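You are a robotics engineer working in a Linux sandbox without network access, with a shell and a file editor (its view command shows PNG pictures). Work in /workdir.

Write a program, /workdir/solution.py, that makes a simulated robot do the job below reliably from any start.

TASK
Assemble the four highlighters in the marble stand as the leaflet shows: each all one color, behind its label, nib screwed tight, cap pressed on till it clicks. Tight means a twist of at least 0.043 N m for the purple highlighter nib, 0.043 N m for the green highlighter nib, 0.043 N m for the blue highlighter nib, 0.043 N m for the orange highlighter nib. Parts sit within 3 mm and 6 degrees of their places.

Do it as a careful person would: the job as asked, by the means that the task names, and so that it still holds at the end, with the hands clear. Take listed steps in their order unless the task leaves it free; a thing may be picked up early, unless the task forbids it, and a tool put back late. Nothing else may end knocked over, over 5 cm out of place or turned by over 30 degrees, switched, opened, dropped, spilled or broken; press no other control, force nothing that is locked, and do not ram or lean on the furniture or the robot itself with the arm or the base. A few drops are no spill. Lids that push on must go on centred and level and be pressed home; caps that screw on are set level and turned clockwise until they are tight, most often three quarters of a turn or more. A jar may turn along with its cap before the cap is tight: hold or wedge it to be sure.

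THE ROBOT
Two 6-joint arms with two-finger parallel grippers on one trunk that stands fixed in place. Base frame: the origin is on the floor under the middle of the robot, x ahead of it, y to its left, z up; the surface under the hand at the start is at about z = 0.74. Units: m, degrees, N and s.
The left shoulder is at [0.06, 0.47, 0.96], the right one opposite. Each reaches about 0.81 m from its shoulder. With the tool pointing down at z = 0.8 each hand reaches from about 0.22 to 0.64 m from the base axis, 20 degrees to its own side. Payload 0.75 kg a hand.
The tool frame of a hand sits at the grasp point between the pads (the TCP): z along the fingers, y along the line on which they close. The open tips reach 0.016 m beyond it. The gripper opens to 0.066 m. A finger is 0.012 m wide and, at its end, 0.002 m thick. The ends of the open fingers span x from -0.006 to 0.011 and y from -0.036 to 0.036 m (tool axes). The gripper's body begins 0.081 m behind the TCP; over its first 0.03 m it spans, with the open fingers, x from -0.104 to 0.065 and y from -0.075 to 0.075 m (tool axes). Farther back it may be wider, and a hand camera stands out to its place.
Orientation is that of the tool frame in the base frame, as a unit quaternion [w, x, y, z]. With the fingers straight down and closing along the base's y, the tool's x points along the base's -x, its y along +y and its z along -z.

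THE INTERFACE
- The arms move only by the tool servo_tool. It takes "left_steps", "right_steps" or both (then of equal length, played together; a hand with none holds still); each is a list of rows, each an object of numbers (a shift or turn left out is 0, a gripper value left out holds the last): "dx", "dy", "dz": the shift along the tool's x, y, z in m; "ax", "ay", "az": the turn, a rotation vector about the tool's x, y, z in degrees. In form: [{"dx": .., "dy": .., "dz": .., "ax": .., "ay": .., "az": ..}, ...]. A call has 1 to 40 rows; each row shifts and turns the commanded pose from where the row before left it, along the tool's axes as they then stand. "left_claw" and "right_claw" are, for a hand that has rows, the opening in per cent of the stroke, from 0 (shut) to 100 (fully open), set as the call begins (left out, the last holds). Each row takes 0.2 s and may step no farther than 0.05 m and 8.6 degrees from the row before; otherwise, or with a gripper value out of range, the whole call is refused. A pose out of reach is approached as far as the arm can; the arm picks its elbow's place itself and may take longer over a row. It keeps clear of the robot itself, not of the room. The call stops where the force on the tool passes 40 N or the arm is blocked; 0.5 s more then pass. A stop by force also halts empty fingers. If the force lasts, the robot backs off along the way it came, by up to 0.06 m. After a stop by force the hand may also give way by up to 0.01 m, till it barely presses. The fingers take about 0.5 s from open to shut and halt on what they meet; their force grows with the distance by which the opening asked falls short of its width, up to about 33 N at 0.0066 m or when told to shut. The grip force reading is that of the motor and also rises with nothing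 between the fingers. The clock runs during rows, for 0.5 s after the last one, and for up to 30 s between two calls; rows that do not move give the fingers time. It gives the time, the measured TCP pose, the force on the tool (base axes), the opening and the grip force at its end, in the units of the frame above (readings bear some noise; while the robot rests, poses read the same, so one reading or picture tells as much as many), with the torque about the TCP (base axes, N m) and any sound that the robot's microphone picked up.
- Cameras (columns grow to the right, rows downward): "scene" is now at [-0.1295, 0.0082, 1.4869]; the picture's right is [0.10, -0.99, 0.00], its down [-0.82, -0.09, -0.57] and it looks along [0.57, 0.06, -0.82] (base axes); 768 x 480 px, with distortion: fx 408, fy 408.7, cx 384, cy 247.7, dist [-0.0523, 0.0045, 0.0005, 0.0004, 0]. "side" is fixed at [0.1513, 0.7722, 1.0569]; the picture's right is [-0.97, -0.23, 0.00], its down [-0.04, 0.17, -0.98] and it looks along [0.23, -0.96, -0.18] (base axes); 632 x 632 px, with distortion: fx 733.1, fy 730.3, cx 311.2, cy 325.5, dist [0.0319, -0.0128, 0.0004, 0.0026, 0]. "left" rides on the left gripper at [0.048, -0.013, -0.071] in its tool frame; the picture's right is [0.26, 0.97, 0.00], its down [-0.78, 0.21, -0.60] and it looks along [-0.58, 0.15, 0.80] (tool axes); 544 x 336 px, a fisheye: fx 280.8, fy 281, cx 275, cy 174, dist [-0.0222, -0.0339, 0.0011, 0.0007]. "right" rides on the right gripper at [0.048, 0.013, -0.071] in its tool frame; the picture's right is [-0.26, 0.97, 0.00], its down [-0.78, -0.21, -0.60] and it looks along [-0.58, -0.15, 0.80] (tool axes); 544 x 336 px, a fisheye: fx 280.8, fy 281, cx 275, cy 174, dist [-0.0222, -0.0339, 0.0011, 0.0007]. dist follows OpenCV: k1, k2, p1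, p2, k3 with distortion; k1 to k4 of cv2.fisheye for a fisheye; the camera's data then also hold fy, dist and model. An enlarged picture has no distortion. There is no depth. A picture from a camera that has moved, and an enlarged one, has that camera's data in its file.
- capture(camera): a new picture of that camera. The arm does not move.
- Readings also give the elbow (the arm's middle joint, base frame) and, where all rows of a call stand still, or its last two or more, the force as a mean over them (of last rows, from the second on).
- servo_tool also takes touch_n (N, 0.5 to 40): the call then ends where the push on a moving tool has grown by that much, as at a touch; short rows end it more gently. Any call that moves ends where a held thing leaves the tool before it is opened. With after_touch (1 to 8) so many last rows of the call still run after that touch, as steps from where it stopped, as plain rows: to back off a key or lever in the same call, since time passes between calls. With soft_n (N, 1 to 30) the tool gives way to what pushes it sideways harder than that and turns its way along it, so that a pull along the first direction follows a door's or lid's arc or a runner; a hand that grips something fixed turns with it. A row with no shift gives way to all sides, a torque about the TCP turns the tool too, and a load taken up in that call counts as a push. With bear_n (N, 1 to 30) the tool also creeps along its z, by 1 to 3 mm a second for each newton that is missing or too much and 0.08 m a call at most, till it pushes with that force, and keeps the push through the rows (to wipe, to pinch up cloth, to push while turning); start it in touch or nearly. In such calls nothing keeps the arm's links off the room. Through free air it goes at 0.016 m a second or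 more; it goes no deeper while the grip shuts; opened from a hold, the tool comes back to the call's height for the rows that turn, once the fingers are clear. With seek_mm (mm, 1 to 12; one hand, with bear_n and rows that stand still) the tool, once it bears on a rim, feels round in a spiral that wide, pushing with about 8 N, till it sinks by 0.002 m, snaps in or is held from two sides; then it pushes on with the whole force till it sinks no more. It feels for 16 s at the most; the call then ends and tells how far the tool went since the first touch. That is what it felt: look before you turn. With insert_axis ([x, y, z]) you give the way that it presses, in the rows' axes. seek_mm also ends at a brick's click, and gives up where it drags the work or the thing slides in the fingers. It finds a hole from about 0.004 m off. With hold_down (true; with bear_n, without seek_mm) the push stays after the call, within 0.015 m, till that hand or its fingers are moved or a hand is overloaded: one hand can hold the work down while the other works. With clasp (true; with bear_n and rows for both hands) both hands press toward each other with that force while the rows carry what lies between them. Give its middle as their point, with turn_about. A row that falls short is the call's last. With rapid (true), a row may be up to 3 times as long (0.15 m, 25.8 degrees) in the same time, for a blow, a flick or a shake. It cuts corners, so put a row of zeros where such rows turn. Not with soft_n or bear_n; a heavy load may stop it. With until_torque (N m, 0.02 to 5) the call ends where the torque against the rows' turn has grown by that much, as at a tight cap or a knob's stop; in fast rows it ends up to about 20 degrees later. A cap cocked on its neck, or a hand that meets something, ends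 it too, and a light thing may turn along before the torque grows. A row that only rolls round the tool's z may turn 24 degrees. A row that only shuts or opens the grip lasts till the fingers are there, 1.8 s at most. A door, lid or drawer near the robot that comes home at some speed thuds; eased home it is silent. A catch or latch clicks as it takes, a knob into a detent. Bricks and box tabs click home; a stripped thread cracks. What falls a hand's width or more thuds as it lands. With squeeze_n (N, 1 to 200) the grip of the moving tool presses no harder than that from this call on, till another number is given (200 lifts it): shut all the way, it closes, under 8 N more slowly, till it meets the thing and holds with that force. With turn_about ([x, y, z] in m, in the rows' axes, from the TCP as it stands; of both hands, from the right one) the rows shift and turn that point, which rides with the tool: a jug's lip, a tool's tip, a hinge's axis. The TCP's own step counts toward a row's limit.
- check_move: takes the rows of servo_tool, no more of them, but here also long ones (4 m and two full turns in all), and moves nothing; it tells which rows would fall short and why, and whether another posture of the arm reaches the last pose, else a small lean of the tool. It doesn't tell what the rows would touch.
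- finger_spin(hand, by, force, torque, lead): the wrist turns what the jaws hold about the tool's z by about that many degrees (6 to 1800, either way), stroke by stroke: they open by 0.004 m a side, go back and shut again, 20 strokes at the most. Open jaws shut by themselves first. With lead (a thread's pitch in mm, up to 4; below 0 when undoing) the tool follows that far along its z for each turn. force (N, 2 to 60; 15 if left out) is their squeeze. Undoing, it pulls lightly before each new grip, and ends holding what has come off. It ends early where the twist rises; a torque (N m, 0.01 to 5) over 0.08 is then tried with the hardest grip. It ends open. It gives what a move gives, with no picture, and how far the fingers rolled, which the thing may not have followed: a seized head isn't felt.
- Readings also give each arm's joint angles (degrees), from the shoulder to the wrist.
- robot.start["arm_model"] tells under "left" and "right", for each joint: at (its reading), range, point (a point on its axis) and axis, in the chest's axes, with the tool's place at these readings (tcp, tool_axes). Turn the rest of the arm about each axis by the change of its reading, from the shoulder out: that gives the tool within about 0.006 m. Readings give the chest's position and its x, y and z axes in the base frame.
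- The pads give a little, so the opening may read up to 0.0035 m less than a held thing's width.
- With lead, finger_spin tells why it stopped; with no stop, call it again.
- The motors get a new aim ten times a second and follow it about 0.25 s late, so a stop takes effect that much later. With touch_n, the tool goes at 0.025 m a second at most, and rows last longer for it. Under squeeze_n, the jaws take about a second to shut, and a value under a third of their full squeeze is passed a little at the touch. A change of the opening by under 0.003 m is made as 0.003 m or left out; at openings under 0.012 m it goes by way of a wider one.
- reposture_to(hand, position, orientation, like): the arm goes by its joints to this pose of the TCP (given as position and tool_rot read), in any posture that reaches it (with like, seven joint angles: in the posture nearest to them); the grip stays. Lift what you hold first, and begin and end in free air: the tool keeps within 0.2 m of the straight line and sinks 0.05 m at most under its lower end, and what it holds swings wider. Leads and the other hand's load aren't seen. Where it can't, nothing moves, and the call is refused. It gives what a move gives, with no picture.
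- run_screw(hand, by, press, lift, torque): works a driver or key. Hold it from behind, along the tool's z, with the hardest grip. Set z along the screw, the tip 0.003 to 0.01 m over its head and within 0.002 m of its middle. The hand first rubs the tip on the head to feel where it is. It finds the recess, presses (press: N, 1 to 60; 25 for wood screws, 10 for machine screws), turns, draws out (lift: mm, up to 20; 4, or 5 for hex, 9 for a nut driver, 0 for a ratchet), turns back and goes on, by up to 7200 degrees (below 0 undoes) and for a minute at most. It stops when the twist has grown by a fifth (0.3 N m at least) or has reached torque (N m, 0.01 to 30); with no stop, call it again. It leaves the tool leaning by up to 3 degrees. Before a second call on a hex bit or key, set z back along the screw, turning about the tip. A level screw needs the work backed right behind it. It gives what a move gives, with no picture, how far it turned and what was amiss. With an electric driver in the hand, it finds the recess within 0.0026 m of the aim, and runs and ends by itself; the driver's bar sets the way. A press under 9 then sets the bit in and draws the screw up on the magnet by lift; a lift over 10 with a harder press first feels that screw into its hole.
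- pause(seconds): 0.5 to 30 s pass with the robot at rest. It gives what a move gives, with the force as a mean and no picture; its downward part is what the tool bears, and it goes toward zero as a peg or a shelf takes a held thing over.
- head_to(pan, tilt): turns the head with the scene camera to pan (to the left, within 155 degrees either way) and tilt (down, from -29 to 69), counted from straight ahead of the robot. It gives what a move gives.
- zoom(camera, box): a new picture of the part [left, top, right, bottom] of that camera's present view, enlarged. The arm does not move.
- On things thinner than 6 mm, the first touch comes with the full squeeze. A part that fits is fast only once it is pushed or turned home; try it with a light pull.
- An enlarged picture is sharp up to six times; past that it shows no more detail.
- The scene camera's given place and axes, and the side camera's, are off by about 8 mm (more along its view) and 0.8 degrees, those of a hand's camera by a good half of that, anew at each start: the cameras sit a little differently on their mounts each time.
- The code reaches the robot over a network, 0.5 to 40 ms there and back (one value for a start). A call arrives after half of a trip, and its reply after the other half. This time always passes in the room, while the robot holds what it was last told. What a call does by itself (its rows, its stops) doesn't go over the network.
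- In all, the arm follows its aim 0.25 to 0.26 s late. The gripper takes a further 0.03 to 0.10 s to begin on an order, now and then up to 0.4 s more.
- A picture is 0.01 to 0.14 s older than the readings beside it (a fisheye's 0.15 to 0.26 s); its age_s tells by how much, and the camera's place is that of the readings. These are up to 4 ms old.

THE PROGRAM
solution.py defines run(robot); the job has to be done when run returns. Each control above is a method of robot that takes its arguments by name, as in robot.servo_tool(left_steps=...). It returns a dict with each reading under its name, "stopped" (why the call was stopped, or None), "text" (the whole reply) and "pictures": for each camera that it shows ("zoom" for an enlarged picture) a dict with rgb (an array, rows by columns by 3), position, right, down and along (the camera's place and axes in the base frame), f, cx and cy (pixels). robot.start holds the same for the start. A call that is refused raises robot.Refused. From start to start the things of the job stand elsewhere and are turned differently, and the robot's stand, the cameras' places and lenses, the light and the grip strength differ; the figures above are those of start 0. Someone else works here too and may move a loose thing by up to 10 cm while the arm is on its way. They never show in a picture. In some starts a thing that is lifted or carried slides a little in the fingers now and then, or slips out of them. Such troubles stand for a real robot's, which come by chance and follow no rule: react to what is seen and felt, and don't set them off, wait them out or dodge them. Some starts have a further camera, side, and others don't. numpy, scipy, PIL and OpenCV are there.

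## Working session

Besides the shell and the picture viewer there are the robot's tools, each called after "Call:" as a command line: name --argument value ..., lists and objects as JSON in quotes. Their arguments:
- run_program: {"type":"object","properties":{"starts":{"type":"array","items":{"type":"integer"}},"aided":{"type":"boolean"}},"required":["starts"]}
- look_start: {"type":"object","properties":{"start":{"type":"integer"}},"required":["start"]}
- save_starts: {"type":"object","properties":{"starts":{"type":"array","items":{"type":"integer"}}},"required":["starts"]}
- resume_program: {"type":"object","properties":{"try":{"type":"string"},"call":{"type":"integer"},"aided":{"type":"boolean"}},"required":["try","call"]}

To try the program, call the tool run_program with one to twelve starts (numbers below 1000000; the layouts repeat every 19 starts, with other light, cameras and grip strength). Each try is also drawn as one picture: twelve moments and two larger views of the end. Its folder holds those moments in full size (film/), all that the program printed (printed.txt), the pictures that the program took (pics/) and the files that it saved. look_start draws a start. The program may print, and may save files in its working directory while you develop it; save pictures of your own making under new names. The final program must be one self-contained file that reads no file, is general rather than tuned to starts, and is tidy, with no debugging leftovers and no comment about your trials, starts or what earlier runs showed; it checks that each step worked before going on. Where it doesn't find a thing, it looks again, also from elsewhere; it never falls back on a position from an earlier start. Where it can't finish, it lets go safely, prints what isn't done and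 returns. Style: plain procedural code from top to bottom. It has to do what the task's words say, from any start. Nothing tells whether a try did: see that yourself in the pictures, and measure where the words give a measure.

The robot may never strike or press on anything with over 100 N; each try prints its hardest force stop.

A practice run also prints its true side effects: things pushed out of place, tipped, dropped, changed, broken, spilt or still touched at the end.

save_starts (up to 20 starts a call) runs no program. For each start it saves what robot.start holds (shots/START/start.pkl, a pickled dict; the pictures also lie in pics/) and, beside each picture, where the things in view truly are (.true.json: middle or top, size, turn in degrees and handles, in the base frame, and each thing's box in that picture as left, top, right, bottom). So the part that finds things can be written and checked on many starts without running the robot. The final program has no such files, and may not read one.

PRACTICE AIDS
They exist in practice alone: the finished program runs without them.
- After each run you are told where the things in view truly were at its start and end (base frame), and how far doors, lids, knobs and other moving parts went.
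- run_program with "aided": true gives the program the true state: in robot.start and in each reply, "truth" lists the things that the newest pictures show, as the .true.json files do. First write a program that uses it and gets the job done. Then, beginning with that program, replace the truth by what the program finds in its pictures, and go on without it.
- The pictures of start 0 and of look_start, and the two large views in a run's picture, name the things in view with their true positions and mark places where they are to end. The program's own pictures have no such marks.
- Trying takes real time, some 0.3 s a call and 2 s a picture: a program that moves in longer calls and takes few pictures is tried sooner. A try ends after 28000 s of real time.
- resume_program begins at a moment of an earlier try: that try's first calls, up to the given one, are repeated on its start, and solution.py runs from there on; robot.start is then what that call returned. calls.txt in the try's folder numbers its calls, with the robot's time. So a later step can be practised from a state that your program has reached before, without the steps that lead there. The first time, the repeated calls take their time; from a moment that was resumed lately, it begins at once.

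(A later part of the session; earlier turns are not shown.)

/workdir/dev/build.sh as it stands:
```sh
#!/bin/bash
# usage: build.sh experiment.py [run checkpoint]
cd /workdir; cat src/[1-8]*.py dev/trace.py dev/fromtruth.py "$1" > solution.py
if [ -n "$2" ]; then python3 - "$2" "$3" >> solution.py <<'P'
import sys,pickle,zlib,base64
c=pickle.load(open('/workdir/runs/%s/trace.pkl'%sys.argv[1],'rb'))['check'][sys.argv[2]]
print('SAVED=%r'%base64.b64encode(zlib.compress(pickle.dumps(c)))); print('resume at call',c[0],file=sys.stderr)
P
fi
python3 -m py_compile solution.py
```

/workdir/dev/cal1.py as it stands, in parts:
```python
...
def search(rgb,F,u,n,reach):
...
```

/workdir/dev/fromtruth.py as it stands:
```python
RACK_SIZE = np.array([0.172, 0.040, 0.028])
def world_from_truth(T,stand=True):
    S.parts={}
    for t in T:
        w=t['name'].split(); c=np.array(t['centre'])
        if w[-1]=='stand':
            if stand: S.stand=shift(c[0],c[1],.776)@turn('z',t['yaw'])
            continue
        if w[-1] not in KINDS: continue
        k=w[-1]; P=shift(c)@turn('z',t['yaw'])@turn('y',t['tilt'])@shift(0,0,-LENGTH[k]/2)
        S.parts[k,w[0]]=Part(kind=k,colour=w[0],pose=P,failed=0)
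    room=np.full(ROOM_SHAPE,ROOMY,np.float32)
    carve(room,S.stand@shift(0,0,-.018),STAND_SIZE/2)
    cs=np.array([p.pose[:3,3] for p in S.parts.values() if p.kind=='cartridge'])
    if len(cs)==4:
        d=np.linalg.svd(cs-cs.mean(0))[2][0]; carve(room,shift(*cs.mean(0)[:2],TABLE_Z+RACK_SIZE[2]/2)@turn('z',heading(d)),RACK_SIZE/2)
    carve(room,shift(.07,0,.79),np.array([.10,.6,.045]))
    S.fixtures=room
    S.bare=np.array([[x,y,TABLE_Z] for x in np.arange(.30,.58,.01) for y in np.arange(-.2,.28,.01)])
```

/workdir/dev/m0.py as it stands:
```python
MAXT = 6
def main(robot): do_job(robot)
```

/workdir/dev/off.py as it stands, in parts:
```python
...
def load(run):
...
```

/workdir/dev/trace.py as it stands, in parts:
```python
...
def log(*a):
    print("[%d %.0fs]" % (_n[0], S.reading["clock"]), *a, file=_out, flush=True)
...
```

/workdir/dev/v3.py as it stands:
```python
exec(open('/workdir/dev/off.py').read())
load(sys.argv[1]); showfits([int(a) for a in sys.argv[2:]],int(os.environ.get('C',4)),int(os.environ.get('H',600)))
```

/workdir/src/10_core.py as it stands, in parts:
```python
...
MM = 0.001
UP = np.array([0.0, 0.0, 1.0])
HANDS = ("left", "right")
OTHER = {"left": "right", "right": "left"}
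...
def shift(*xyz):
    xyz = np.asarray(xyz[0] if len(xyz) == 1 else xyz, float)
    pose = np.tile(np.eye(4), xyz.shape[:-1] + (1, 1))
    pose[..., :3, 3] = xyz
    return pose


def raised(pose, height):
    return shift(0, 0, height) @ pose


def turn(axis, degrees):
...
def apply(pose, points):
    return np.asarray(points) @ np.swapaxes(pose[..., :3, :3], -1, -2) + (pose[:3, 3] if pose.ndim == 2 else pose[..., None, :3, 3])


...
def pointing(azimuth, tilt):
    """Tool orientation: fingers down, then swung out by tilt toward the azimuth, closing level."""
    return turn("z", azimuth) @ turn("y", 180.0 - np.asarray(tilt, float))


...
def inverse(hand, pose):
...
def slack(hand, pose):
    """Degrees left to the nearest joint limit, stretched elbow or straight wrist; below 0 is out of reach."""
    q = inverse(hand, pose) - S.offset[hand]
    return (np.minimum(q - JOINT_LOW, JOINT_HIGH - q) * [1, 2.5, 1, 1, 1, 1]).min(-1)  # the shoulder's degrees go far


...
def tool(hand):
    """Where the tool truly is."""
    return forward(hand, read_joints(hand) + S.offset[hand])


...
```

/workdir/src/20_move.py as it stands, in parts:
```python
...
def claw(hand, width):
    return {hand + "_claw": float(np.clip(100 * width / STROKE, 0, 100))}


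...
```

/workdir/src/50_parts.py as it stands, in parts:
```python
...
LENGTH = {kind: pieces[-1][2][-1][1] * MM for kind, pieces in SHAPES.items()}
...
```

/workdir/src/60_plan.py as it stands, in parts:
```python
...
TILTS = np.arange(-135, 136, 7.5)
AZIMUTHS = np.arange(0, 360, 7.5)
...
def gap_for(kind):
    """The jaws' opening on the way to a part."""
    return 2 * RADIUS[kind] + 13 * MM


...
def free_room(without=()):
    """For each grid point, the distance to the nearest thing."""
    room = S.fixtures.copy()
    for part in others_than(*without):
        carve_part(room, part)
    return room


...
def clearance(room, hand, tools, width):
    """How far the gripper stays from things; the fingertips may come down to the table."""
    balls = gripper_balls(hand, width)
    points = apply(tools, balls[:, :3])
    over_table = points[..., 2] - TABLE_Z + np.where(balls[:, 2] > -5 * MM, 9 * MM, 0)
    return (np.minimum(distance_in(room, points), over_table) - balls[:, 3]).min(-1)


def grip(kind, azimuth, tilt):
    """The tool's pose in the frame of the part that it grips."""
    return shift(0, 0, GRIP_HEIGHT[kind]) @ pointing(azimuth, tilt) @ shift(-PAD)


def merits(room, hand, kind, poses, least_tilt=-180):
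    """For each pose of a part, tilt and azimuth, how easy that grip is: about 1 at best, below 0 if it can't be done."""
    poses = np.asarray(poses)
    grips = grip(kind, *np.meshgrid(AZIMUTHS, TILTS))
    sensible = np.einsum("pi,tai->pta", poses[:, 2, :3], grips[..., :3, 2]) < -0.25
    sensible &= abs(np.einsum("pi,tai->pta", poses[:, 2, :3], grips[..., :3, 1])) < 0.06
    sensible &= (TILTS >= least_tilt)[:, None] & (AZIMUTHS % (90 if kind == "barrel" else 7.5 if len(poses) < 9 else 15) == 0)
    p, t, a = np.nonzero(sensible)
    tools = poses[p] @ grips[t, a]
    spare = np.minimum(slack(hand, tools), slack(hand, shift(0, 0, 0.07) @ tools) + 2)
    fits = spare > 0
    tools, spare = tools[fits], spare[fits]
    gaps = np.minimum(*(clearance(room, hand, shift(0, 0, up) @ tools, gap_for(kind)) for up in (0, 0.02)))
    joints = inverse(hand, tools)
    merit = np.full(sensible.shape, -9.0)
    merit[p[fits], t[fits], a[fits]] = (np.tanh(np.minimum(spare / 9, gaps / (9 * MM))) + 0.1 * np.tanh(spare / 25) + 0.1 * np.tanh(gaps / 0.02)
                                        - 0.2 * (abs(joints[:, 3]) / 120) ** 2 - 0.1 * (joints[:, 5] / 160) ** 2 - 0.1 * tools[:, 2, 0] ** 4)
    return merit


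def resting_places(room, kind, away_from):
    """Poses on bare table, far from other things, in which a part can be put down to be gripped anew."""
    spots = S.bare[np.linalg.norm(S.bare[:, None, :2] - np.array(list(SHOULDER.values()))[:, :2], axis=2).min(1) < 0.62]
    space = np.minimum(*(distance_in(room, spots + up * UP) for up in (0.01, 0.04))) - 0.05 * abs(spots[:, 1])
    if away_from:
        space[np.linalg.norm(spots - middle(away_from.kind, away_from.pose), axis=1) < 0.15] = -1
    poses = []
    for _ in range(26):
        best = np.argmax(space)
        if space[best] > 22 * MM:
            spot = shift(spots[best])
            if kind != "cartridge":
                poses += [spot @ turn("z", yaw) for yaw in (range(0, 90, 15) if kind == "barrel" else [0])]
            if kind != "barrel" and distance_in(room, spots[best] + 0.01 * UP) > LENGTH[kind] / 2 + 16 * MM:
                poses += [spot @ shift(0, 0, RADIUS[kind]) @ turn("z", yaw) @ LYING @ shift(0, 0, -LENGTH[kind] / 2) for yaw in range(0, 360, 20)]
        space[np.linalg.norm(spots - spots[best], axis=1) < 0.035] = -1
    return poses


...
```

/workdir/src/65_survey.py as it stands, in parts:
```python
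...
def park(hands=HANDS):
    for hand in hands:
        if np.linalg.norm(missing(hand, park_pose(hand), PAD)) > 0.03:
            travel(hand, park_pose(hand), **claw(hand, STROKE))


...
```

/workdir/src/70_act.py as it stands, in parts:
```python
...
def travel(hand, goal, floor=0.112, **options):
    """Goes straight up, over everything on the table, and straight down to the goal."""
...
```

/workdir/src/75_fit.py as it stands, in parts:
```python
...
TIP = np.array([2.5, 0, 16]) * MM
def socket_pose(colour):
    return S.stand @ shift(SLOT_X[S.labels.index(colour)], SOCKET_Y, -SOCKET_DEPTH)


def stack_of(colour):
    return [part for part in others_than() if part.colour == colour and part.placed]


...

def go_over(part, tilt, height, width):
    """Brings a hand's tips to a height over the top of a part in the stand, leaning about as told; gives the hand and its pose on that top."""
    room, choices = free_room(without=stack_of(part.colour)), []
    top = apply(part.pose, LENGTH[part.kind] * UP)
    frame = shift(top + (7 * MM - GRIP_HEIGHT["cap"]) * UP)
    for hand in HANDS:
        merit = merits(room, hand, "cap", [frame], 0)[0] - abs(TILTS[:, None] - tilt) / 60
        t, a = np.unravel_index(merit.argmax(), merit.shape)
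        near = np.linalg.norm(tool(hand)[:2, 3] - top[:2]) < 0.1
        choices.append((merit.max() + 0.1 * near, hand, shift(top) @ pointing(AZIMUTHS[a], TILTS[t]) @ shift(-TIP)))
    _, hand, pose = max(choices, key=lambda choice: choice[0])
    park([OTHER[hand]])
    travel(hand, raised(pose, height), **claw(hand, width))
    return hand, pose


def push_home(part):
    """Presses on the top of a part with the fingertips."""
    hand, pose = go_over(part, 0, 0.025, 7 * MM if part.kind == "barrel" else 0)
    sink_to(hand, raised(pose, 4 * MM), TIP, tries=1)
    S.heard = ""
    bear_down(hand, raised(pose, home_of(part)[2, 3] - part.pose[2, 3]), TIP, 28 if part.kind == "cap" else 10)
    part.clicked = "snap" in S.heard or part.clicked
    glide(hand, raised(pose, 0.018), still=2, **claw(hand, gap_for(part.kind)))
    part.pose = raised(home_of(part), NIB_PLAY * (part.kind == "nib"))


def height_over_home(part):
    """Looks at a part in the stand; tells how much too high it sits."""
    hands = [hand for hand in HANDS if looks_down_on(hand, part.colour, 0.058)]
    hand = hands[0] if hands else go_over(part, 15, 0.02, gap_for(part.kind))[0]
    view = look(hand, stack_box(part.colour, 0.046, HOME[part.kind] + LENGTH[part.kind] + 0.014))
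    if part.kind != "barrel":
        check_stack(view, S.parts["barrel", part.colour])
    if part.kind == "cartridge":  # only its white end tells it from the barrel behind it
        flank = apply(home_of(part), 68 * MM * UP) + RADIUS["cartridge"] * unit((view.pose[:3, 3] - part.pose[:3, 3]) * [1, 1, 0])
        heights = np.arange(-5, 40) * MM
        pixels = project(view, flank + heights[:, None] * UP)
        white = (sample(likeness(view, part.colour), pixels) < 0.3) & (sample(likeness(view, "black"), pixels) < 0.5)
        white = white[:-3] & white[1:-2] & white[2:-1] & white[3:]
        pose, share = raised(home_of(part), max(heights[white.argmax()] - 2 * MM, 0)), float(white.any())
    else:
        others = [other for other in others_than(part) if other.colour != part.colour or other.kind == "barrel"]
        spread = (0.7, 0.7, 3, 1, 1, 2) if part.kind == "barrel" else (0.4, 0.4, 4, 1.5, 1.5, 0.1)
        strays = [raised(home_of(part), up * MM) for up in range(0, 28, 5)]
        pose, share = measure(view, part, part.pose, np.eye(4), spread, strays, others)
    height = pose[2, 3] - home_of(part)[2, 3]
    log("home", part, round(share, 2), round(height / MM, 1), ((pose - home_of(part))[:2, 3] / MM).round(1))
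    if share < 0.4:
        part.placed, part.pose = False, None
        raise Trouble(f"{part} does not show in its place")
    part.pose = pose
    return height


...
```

```bash
cd /workdir; C=3 H=380 python3 dev/v3.py 031_start42 561 576 709 727 ; cp view/a.png view/b.png; C=3 H=380 python3 dev/v3.py 031_start38 599 617; sed -n 248,266p runs/031_start42/log.txt | cut -c1-150;  grep -B16 -A1 TROUBLE runs/031_start38/log.txt | cut -c1-200
```

```text
[552 806s] LEG the orange nib right tilt 45.0 take 0.0 put 135.0 final True ease 0.85 [ 0.6   -0.007  0.822] True
[554 812s] check nib orange 1.0 [ 0.   0.4 -1. ] 0.1
[557 814s]   take miss [ 0.5 -0.1  0.6]
[561 822s] held nib 1.0 [ 5.3 -0.5  6.2] was [1.  0.  8.4] [-0.   1.2  0. ] width 0.0169
[561 822s] stack the orange barrel 0.88 [-0.3 -0.9 81.9]
[563 823s]   aim [-0.3 -0.6 -0.3]
[564 824s]   feel [-0.4 -0.5  1.2] [4.3, 1.8, 2.8]
[565 825s]   feel [ 0.1 -1.   2.9] [1.5, 1.3, 3.0]
[566 826s]   feel [0.6 0.2 6.6] [2.2, 1.9, 2.9]
[567 826s]   feel [-0.8  2.7 -4.9] [-13.6, -9.6, 1.8]
[568 827s]   feel [ 0.9 -1.2 -1.5] [-11.9, -10.3, 2.0]
[569 828s]   feel [-0.5 -0.9 -0.8] [-11.8, -8.6, 2.5]
[570 828s]   feel [-0.4 -1.1 -0.8] [-0.9, -1.0, 5.4]
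[571 829s]   feel [-1.6 -0.8 -0.9] [2.2, 2.9, 6.6]
[571 829s]   seated [-1.6 -0.8 -6.9] [2.2, 2.9, 6.6]
[576 837s] stack the orange barrel 0.0 [-0.3 -0.9 81.9]
[576 837s] TROUBLE the orange barrel is not where it was 
[581 844s] stand 158 0.0
[593 861s] found the green nib 1.43 0.72 [ 0.608  -0.101   0.7473] False
[569 852s] LEG the green nib left tilt 45.0 take 232.5 put 97.5 final True ease 0.82 [ 0.527 -0.007  0.826] True
[572 866s] check nib green 0.93 [ 0.7  3.5 -0.5] 0.4
[578 872s]   take miss [-0.2 -0.2  1.2]
[582 880s] held nib 0.86 [-1.2 -0.3  9.4] was [-0.2 -0.   8.5] [ 0.  -0.2 -0. ] width 0.0168
[582 880s] stack the green barrel 0.73 [ 0.4 -0.7 81.4]
[586 884s]   aim [-0.4 -0.3  2.5]
[587 884s]   feel [-1.2 -0.4  0.4] [-5.2, 7.1, 2.9]
[588 885s]   feel [0.2 0.9 3.2] [1.3, -1.9, 2.8]
[589 886s]   feel [ 1.4 -0.5  9.5] [-7.4, 10.6, 0.8]
[590 886s]   feel [-0.5 -0.5 -5.8] [-8.2, 11.4, 1.3]
[591 887s]   feel [-1.1  0.2 -2.5] [-2.2, 3.0, 2.6]
[592 888s]   feel [-0.1  0.1  0.5] [2.3, -3.8, 2.8]
[593 888s]   feel [-0.1  0.1  0.5] [-2.2, 3.8, 4.9]
[594 889s]   feel [-0.1  0.1  0.5] [-4.4, 7.0, 6.9]
[594 889s]   seated [-0.1  0.1 -5.5] [-4.4, 7.0, 6.9]
[599 896s] stack the green barrel 0.0 [ 0.7 -0.4 81.5]
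[599 896s] TROUBLE the green barrel is not where it was 
[603 902s] stand 160 0.1
```

View /workdir/view/b.png

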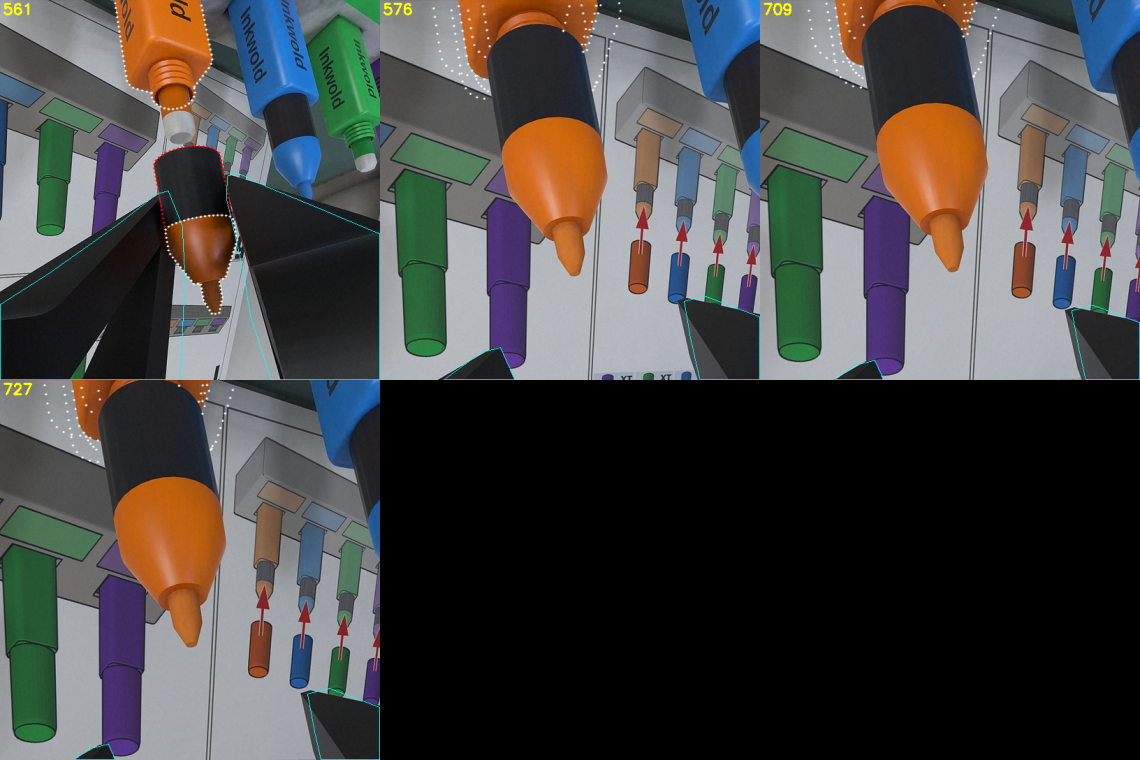

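View /workdir/view/a.png

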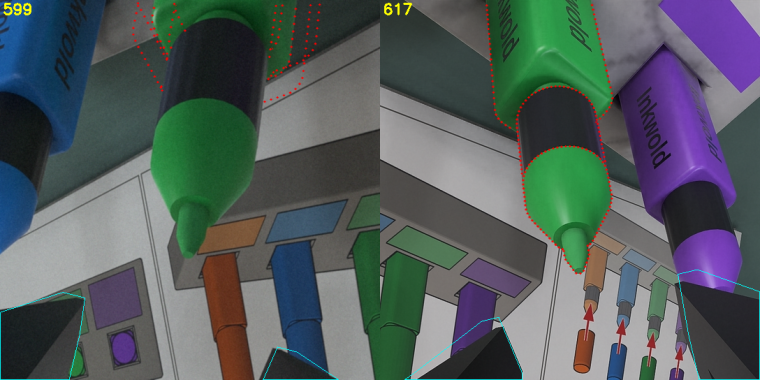

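```bash
cd /workdir; python3 - <<'E'
s=open('src/60_plan.py').read()
a=s.index('def merits('); b=s.index('def resting_places')
s=s[:a]+'''def ease_of(room, hand, tools, width):
    """For each pose of the tool, how easy it is to come down to: about 1 at best, below 0 if it can't be done."""
    spare = np.minimum(slack(hand, tools), slack(hand, raised(tools, 0.07)) + 2)
    ease, fits = np.full(len(tools), -9.0), spare > 0
    tools, spare = tools[fits], spare[fits]
    gaps = np.minimum(*(clearance(room, hand, raised(tools, up), width) for up in (0, 0.02)))
    joints = inverse(hand, tools)
    ease[fits] = (np.tanh(np.minimum(spare / 9, gaps / (9 * MM))) + 0.1 * np.tanh(spare / 25) + 0.1 * np.tanh(gaps / 0.02)
                  - 0.2 * (abs(joints[:, 3]) / 120) ** 2 - 0.1 * (joints[:, 5] / 160) ** 2 - 0.1 * tools[:, 2, 0] ** 4)
    return ease


def merits(room, hand, kind, poses, least_tilt=-180):
    """The ease of the grip for each pose of a part, tilt and azimuth."""
    poses = np.asarray(poses)
    grips = grip(kind, *np.meshgrid(AZIMUTHS, TILTS))
    sensible = np.einsum("pi,tai->pta", poses[:, 2, :3], grips[..., :3, 2]) < -0.25
    sensible &= abs(np.einsum("pi,tai->pta", poses[:, 2, :3], grips[..., :3, 1])) < 0.06
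    sensible &= (TILTS >= least_tilt)[:, None] & (AZIMUTHS % (90 if kind == "barrel" else 7.5 if len(poses) < 9 else 15) == 0)
    p, t, a = np.nonzero(sensible)
    merit = np.full(sensible.shape, -9.0)
    merit[p, t, a] = ease_of(room, hand, poses[p] @ grips[t, a], gap_for(kind))
    return merit


'''+s[b:]
open('src/60_plan.py','w').write(s)
s=open('src/75_fit.py').read()
a=s.index('def go_over('); b=s.index('def push_home')
s=s[:a]+'''def go_over(part, height, width, to_see=False):
    """Brings a hand's tips to a height over the top of a part in the stand; gives the hand and its pose on that top.

    To see the part and its barrel, a leaning hand stays back by as much as its camera needs."""
    top = apply(part.pose, LENGTH[part.kind] * UP)
    azimuths, tilts = (grid.ravel() for grid in np.meshgrid(AZIMUTHS, np.arange(0, 76, 7.5)))
    drop = top[2] + height - socket_pose(part.colour)[2, 3] - 0.055
    back = to_see * np.maximum(drop * np.sin(np.radians(tilts)) - 0.036, 0) / np.cos(np.radians(tilts))
    poses = shift(top - back[:, None] * turn("z", azimuths)[:, :3, 0]) @ pointing(azimuths, tilts) @ shift(-TIP)
    room, choices = free_room(without=stack_of(part.colour)), []
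    for hand in HANDS:
        ease = ease_of(room, hand, raised(poses, height * to_see), width) - abs(tilts - 15 * to_see) / 60
        near = np.linalg.norm(tool(hand)[:2, 3] - top[:2]) < 0.1
        choices.append((ease.max() + 0.1 * near, hand, poses[ease.argmax()]))
    _, hand, pose = max(choices, key=lambda choice: choice[0])
    park([OTHER[hand]])
    travel(hand, raised(pose, height), **claw(hand, width))
    return hand, pose


'''+s[b:]
s=s.replace('go_over(part, 0, 0.025, 7 * MM','go_over(part, 0.025, 7 * MM').replace('go_over(part, 15, 0.02, gap_for(part.kind))[0]','go_over(part, 0.02, gap_for(part.kind), to_see=True)[0]')
open('src/75_fit.py','w').write(s)
E
grep -n "CHECKPOINT" runs/031_start42/log.txt | cut -c1-100; grep -hE "home|stack" runs/031_start*/log.txt | awk '{print $3,$6,$7}' | sort | awk '{k=$1" "$2; if(!(k in n)){m[k]=$3}; n[k]++; if(n[k]<=6) l[k]=l[k]" "$3} END{for(k in n) print k,n[k],l[k]}'; grep -hE "\] (check|held)" runs/031_start*/log.txt | awk '{if($3=="check")print $3,$4,$6; else print $3,$4,$5}' | sort | awk '{k=$1" "$2; n[k]++; if(n[k]<=6) l[k]=l[k]" "$3} END{for(k in n) print k,n[k],l[k]}'
```

```text
19:[63 104s] CHECKPOINT survey 63
32:[86 156s] CHECKPOINT green_barrel 86
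43:[111 188s] CHECKPOINT blue_barrel 111
56:[136 213s] CHECKPOINT purple_barrel 136
74:[172 267s] CHECKPOINT orange_barrel 172
86:[197 298s] CHECKPOINT blue_cartridge 197
100:[225 323s] CHECKPOINT purple_cartridge 225
113:[248 362s] CHECKPOINT orange_cartridge 248
125:[277 395s] CHECKPOINT green_cartridge 277
180:[396 589s] CHECKPOINT purple_nib 396
241:[535 781s] CHECKPOINT blue_nib 535
271:[593 861s] CHECKPOINT orange_nib_1 593
323:[706 1052s] CHECKPOINT green_nib 706
331:[725 1085s] CHECKPOINT orange_nib_2 725
339:[743 1117s] CHECKPOINT orange_nib_3 743
347:[762 1148s] CHECKPOINT orange_nib_4 762
355:[781 1180s] CHECKPOINT orange_nib_5 781
363:[800 1212s] CHECKPOINT orange_nib_6 800
383:[832 1256s] CHECKPOINT blue_cap 832
413:[882 1321s] CHECKPOINT green_cap 882
stack nib 28  0.79 0.82 0.84 0.84 0.85 0.89
stack barrel 219  0.0 0.0 0.0 0.0 0.0 0.0
home nib 62  0.8 0.83 0.83 0.83 0.86 0.87
home barrel 32  0.84 0.86 0.87 0.88 0.89 0.89
home cap 30  0.67 0.73 0.86 0.87 0.89 0.89
home cartridge 32  1.0 1.0 1.0 1.0 1.0 1.0
check nib 60  0.93 0.93 0.96 0.96 0.96 0.97
held cap 54  0.59 0.59 0.61 0.62 0.65 0.65
held cartridge 32  0.67 0.71 0.71 0.73 0.75 0.76
check cap 74  0.78 0.79 0.8 0.82 0.82 0.84
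check cartridge 32  0.62 0.68 0.8 0.81 0.86 0.9
check barrel 36  0.91 0.92 0.96 0.97 0.97 0.97
held barrel 34  0.76 0.77 0.77 0.82 0.82 0.85
held nib 46  0.55 0.55 0.61 0.66 0.68 0.68
```

```bash
cd /workdir; python3 - <<'E'
import re,glob,numpy as np
for f in sorted(glob.glob('runs/0[23]*/log.txt')):
    L=open(f).read().split('\n')
    for i,l in enumerate(L):
        v=[np.array(x.split(),float) for x in re.findall(r'\[([-\d. e]+)\]',l)]
        if '] held' in l and len(v)>=3 and (abs(v[0]-v[1]).max()>3 or abs(v[2]).max()>4): print(f[5:16],l[:150])
        if '] check' in l and len(v)>=1 and abs(v[0]).max()>4.5: print(f[5:16],l[:150], '| after put' if 'put miss' in L[i-1] else '')
E
cat runs/031_start38/printed.txt; tail -3 runs/031_start38/calls.txt | cut -c1-200
```

```text
028_start20 [224 312s] check cartridge purple 0.98 [-1.7  5.4  0.4] 0.1 
028_start24 [625 942s] check nib purple 1.0 [-2.7  4.6  1.2] 0.7 | after put
028_start24 [801 1247s] check cap orange 0.85 [0.2 5.4 0.8] 0.3 | after put
031_start42 [251 372s] check cartridge green 0.96 [-6.1  1.6  0.2] 0.6 
031_start42 [552 806s] check nib orange 1.0 [ 5.1  1.4 -0.9] 0.4 | after put
031_start42 [561 822s] held nib 1.0 [ 5.3 -0.5  6.2] was [1.  0.  8.4] [-0.   1.2  0. ] width 0.0169
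031_start42 [601 884s] held nib 0.69 [ 2.6 -0.4 11.3] was [-0.5 -0.  10.1] [ 0.1  0.4 -0.1] width 0.0172
031_start42 [858 1302s] held cap 0.59 [ 0.2 -0.5 14. ] was [ 0.5 -0.   8.7] [-0.2 -1.6  0.1] width 0.0211
031_start43 [634 935s] check nib purple 0.99 [ 2.2 -6.   0.4] 0.1 | after put
031_start48 [220 318s] check cartridge green 0.68 [-2.1  4.6  0. ] 0.5 
031_start48 [522 816s] check nib blue 1.0 [-5.2 -3.2 -1.2] 0.3 | after put
031_start51 [226 336s] check cartridge purple 1.0 [-4.7 -1.7  0.7] 0.4 
031_start53 [513 813s] check nib green 0.96 [-7.9  1.4  0.7] 0.6 | after put
031_start53 [750 1183s] held cap 0.68 [1.5 0.8 6.2] was [1. 0. 8.] [ 0.  -4.1 -0. ] width 0.0214
Trouble: the green barrel is not where it was
All four highlighters are assembled.
881 1281.8 s servo_tool
882 1282.5 s servo_tool
883 1286.6 s servo_tool
```

```bash
cd /workdir; ls shots | tr '\n' ' '; ls shots/4 shots/4/pics; python3 - <<'E'
import json,glob,re,numpy as np
def truth(n):
    T={}
    for f in glob.glob(f'shots/{n}/pics/*.true.json'):
        d=json.load(open(f))
        for t in (d if isinstance(d,list) else d.get('things',d)): T[t['name']]=t
    return T
T=truth(4); print({k:v.get('centre') for k,v in T.items()})
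E
```

```text
0 1 10 11 12 13 14 15 16 17 18 2 20 24 25 26 3 4 5 6 7 8 9 shots/4:
pics
start.pkl

shots/4/pics:
000_left.json
000_left.png
000_left.true.json
000_right.json
000_right.png
000_right.true.json
000_scene.json
000_scene.png
000_scene.true.json
000_side.json
000_side.png
000_side.true.json
{'marble desk stand': [0.573, 0.071, 0.758], 'purple highlighter barrel': [0.325, 0.104, 0.783], 'purple ink cartridge': [0.478, 0.061, 0.782], 'green highlighter barrel': [0.399, 0.166, 0.783], 'green ink cartridge': [0.48, -0.023, 0.782], 'blue highlighter barrel': [0.547, 0.271, 0.783], 'blue ink cartridge': [0.477, 0.103, 0.782], 'orange highlighter barrel': [0.448, 0.342, 0.783], 'orange ink cartridge': [0.479, 0.019, 0.782], 'purple highlighter nib': [0.478, -0.084, 0.761], 'purple barrel cap': [0.611, -0.231, 0.751], 'green highlighter nib': [0.608, -0.096, 0.749], 'green barrel cap': [0.42, -0.231, 0.764], 'blue highlighter nib': [0.409, -0.08, 0.761], 'blue barrel cap': [0.46, -0.181, 0.764], 'orange highlighter nib': [0.529, -0.096, 0.749]}
```

```bash
cd /workdir; cat > dev/mv.py <<'E'
import json,glob,re,sys,numpy as np
def truth(n):
    T={}
    for f in glob.glob(f'/workdir/shots/{n}/pics/*.true.json'):
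        d=json.load(open(f))
        for t in (d if isinstance(d,list) else d.get('things',d)): T[t['name']]=t
    return T
for f in sorted(glob.glob('/workdir/runs/%s*/log.txt'%sys.argv[1])):
    n=int(f.split('start')[1].split('/')[0]); T=truth(n%19); out=[]; ds=[]
    for l in open(f):
        if 'CHECKPOINT' in l: break
        m=re.search(r'found the (\w+) (\w+) .*\[(.*)\]',l)
        if m:
            t=[v for k,v in T.items() if k.startswith(m[1]) and k.endswith(m[2])]
            if t:
                d=np.array(m[3].split(),float)-t[0]['centre']; ds.append(d)
                if np.linalg.norm(d)>0.008: out.append((m[1],m[2],(d*1000).round()))
    print(n,len(ds),(np.median(ds,0)*1000).round(1) if ds else '',out)
E
python3 dev/mv.py 02; python3 dev/mv.py 031
```

```text
0 0  []
0 0  []
19 0  []
20 0  []
21 0  []
22 0  []
20 0  []
21 0  []
22 0  []
23 0  []
24 0  []
25 0  []
26 0  []
27 0  []
28 0  []
29 0  []
30 0  []
31 0  []
32 0  []
35 0  []
37 0  []
20 15 [ 0.7  0.  -0.6] []
24 15 [-2.  -0.9  0.9] []
25 15 [-1.5  3.  -1.3] []
26 15 [-4.8  4.8 -1.6] [('purple', 'barrel', array([-8.,  5., -1.])), ('green', 'barrel', array([-6.,  5., -2.])), ('blue', 'barrel', array([-7.,  5., -2.])), ('blue', 'cartridge', array([-6.,  5., -2.]))]
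20 0  []
20 15 [ 0.5 -0.1 -0.5] []
24 15 [-2.  -1.1  0.7] []
25 15 [-0.6  3.1 -1.4] []
26 15 [-4.6  4.8 -1.6] [('purple', 'barrel', array([-8.,  5., -1.])), ('green', 'barrel', array([-7.,  5., -1.])), ('blue', 'barrel', array([-7.,  5., -2.])), ('blue', 'cartridge', array([-6.,  5., -2.]))]
20 15 [ 0.5 -0.2 -0.4] []
24 15 [-1.8 -0.9  0.7] []
25 15 [-1.1  2.3 -1.8] []
26 15 [-4.7  4.3 -1.5] [('purple', 'barrel', array([-8.,  4., -1.])), ('blue', 'barrel', array([-7.,  4., -2.]))]
38 15 [ 2.2  2.5 -0.7] []
42 15 [ 1.3 -3.9 -1.6] []
43 15 [-1.  -0.7  0.5] []
44 15 [-1.5  1.9 -1.3] []
46 15 [-2.   1.7 -0.1] []
48 15 [-0.1  1.7 -1. ] []
51 15 [-5.4  1.6 -0.1] []
53 15 [ 4.5 -0.9  0.1] [('blue', 'barrel', array([ 8., -2.,  0.])), ('orange', 'barrel', array([ 9., -0.,  0.]))]
```

```bash
cd /workdir; dev/build.sh dev/m0.py
```

```text
(no output)
```

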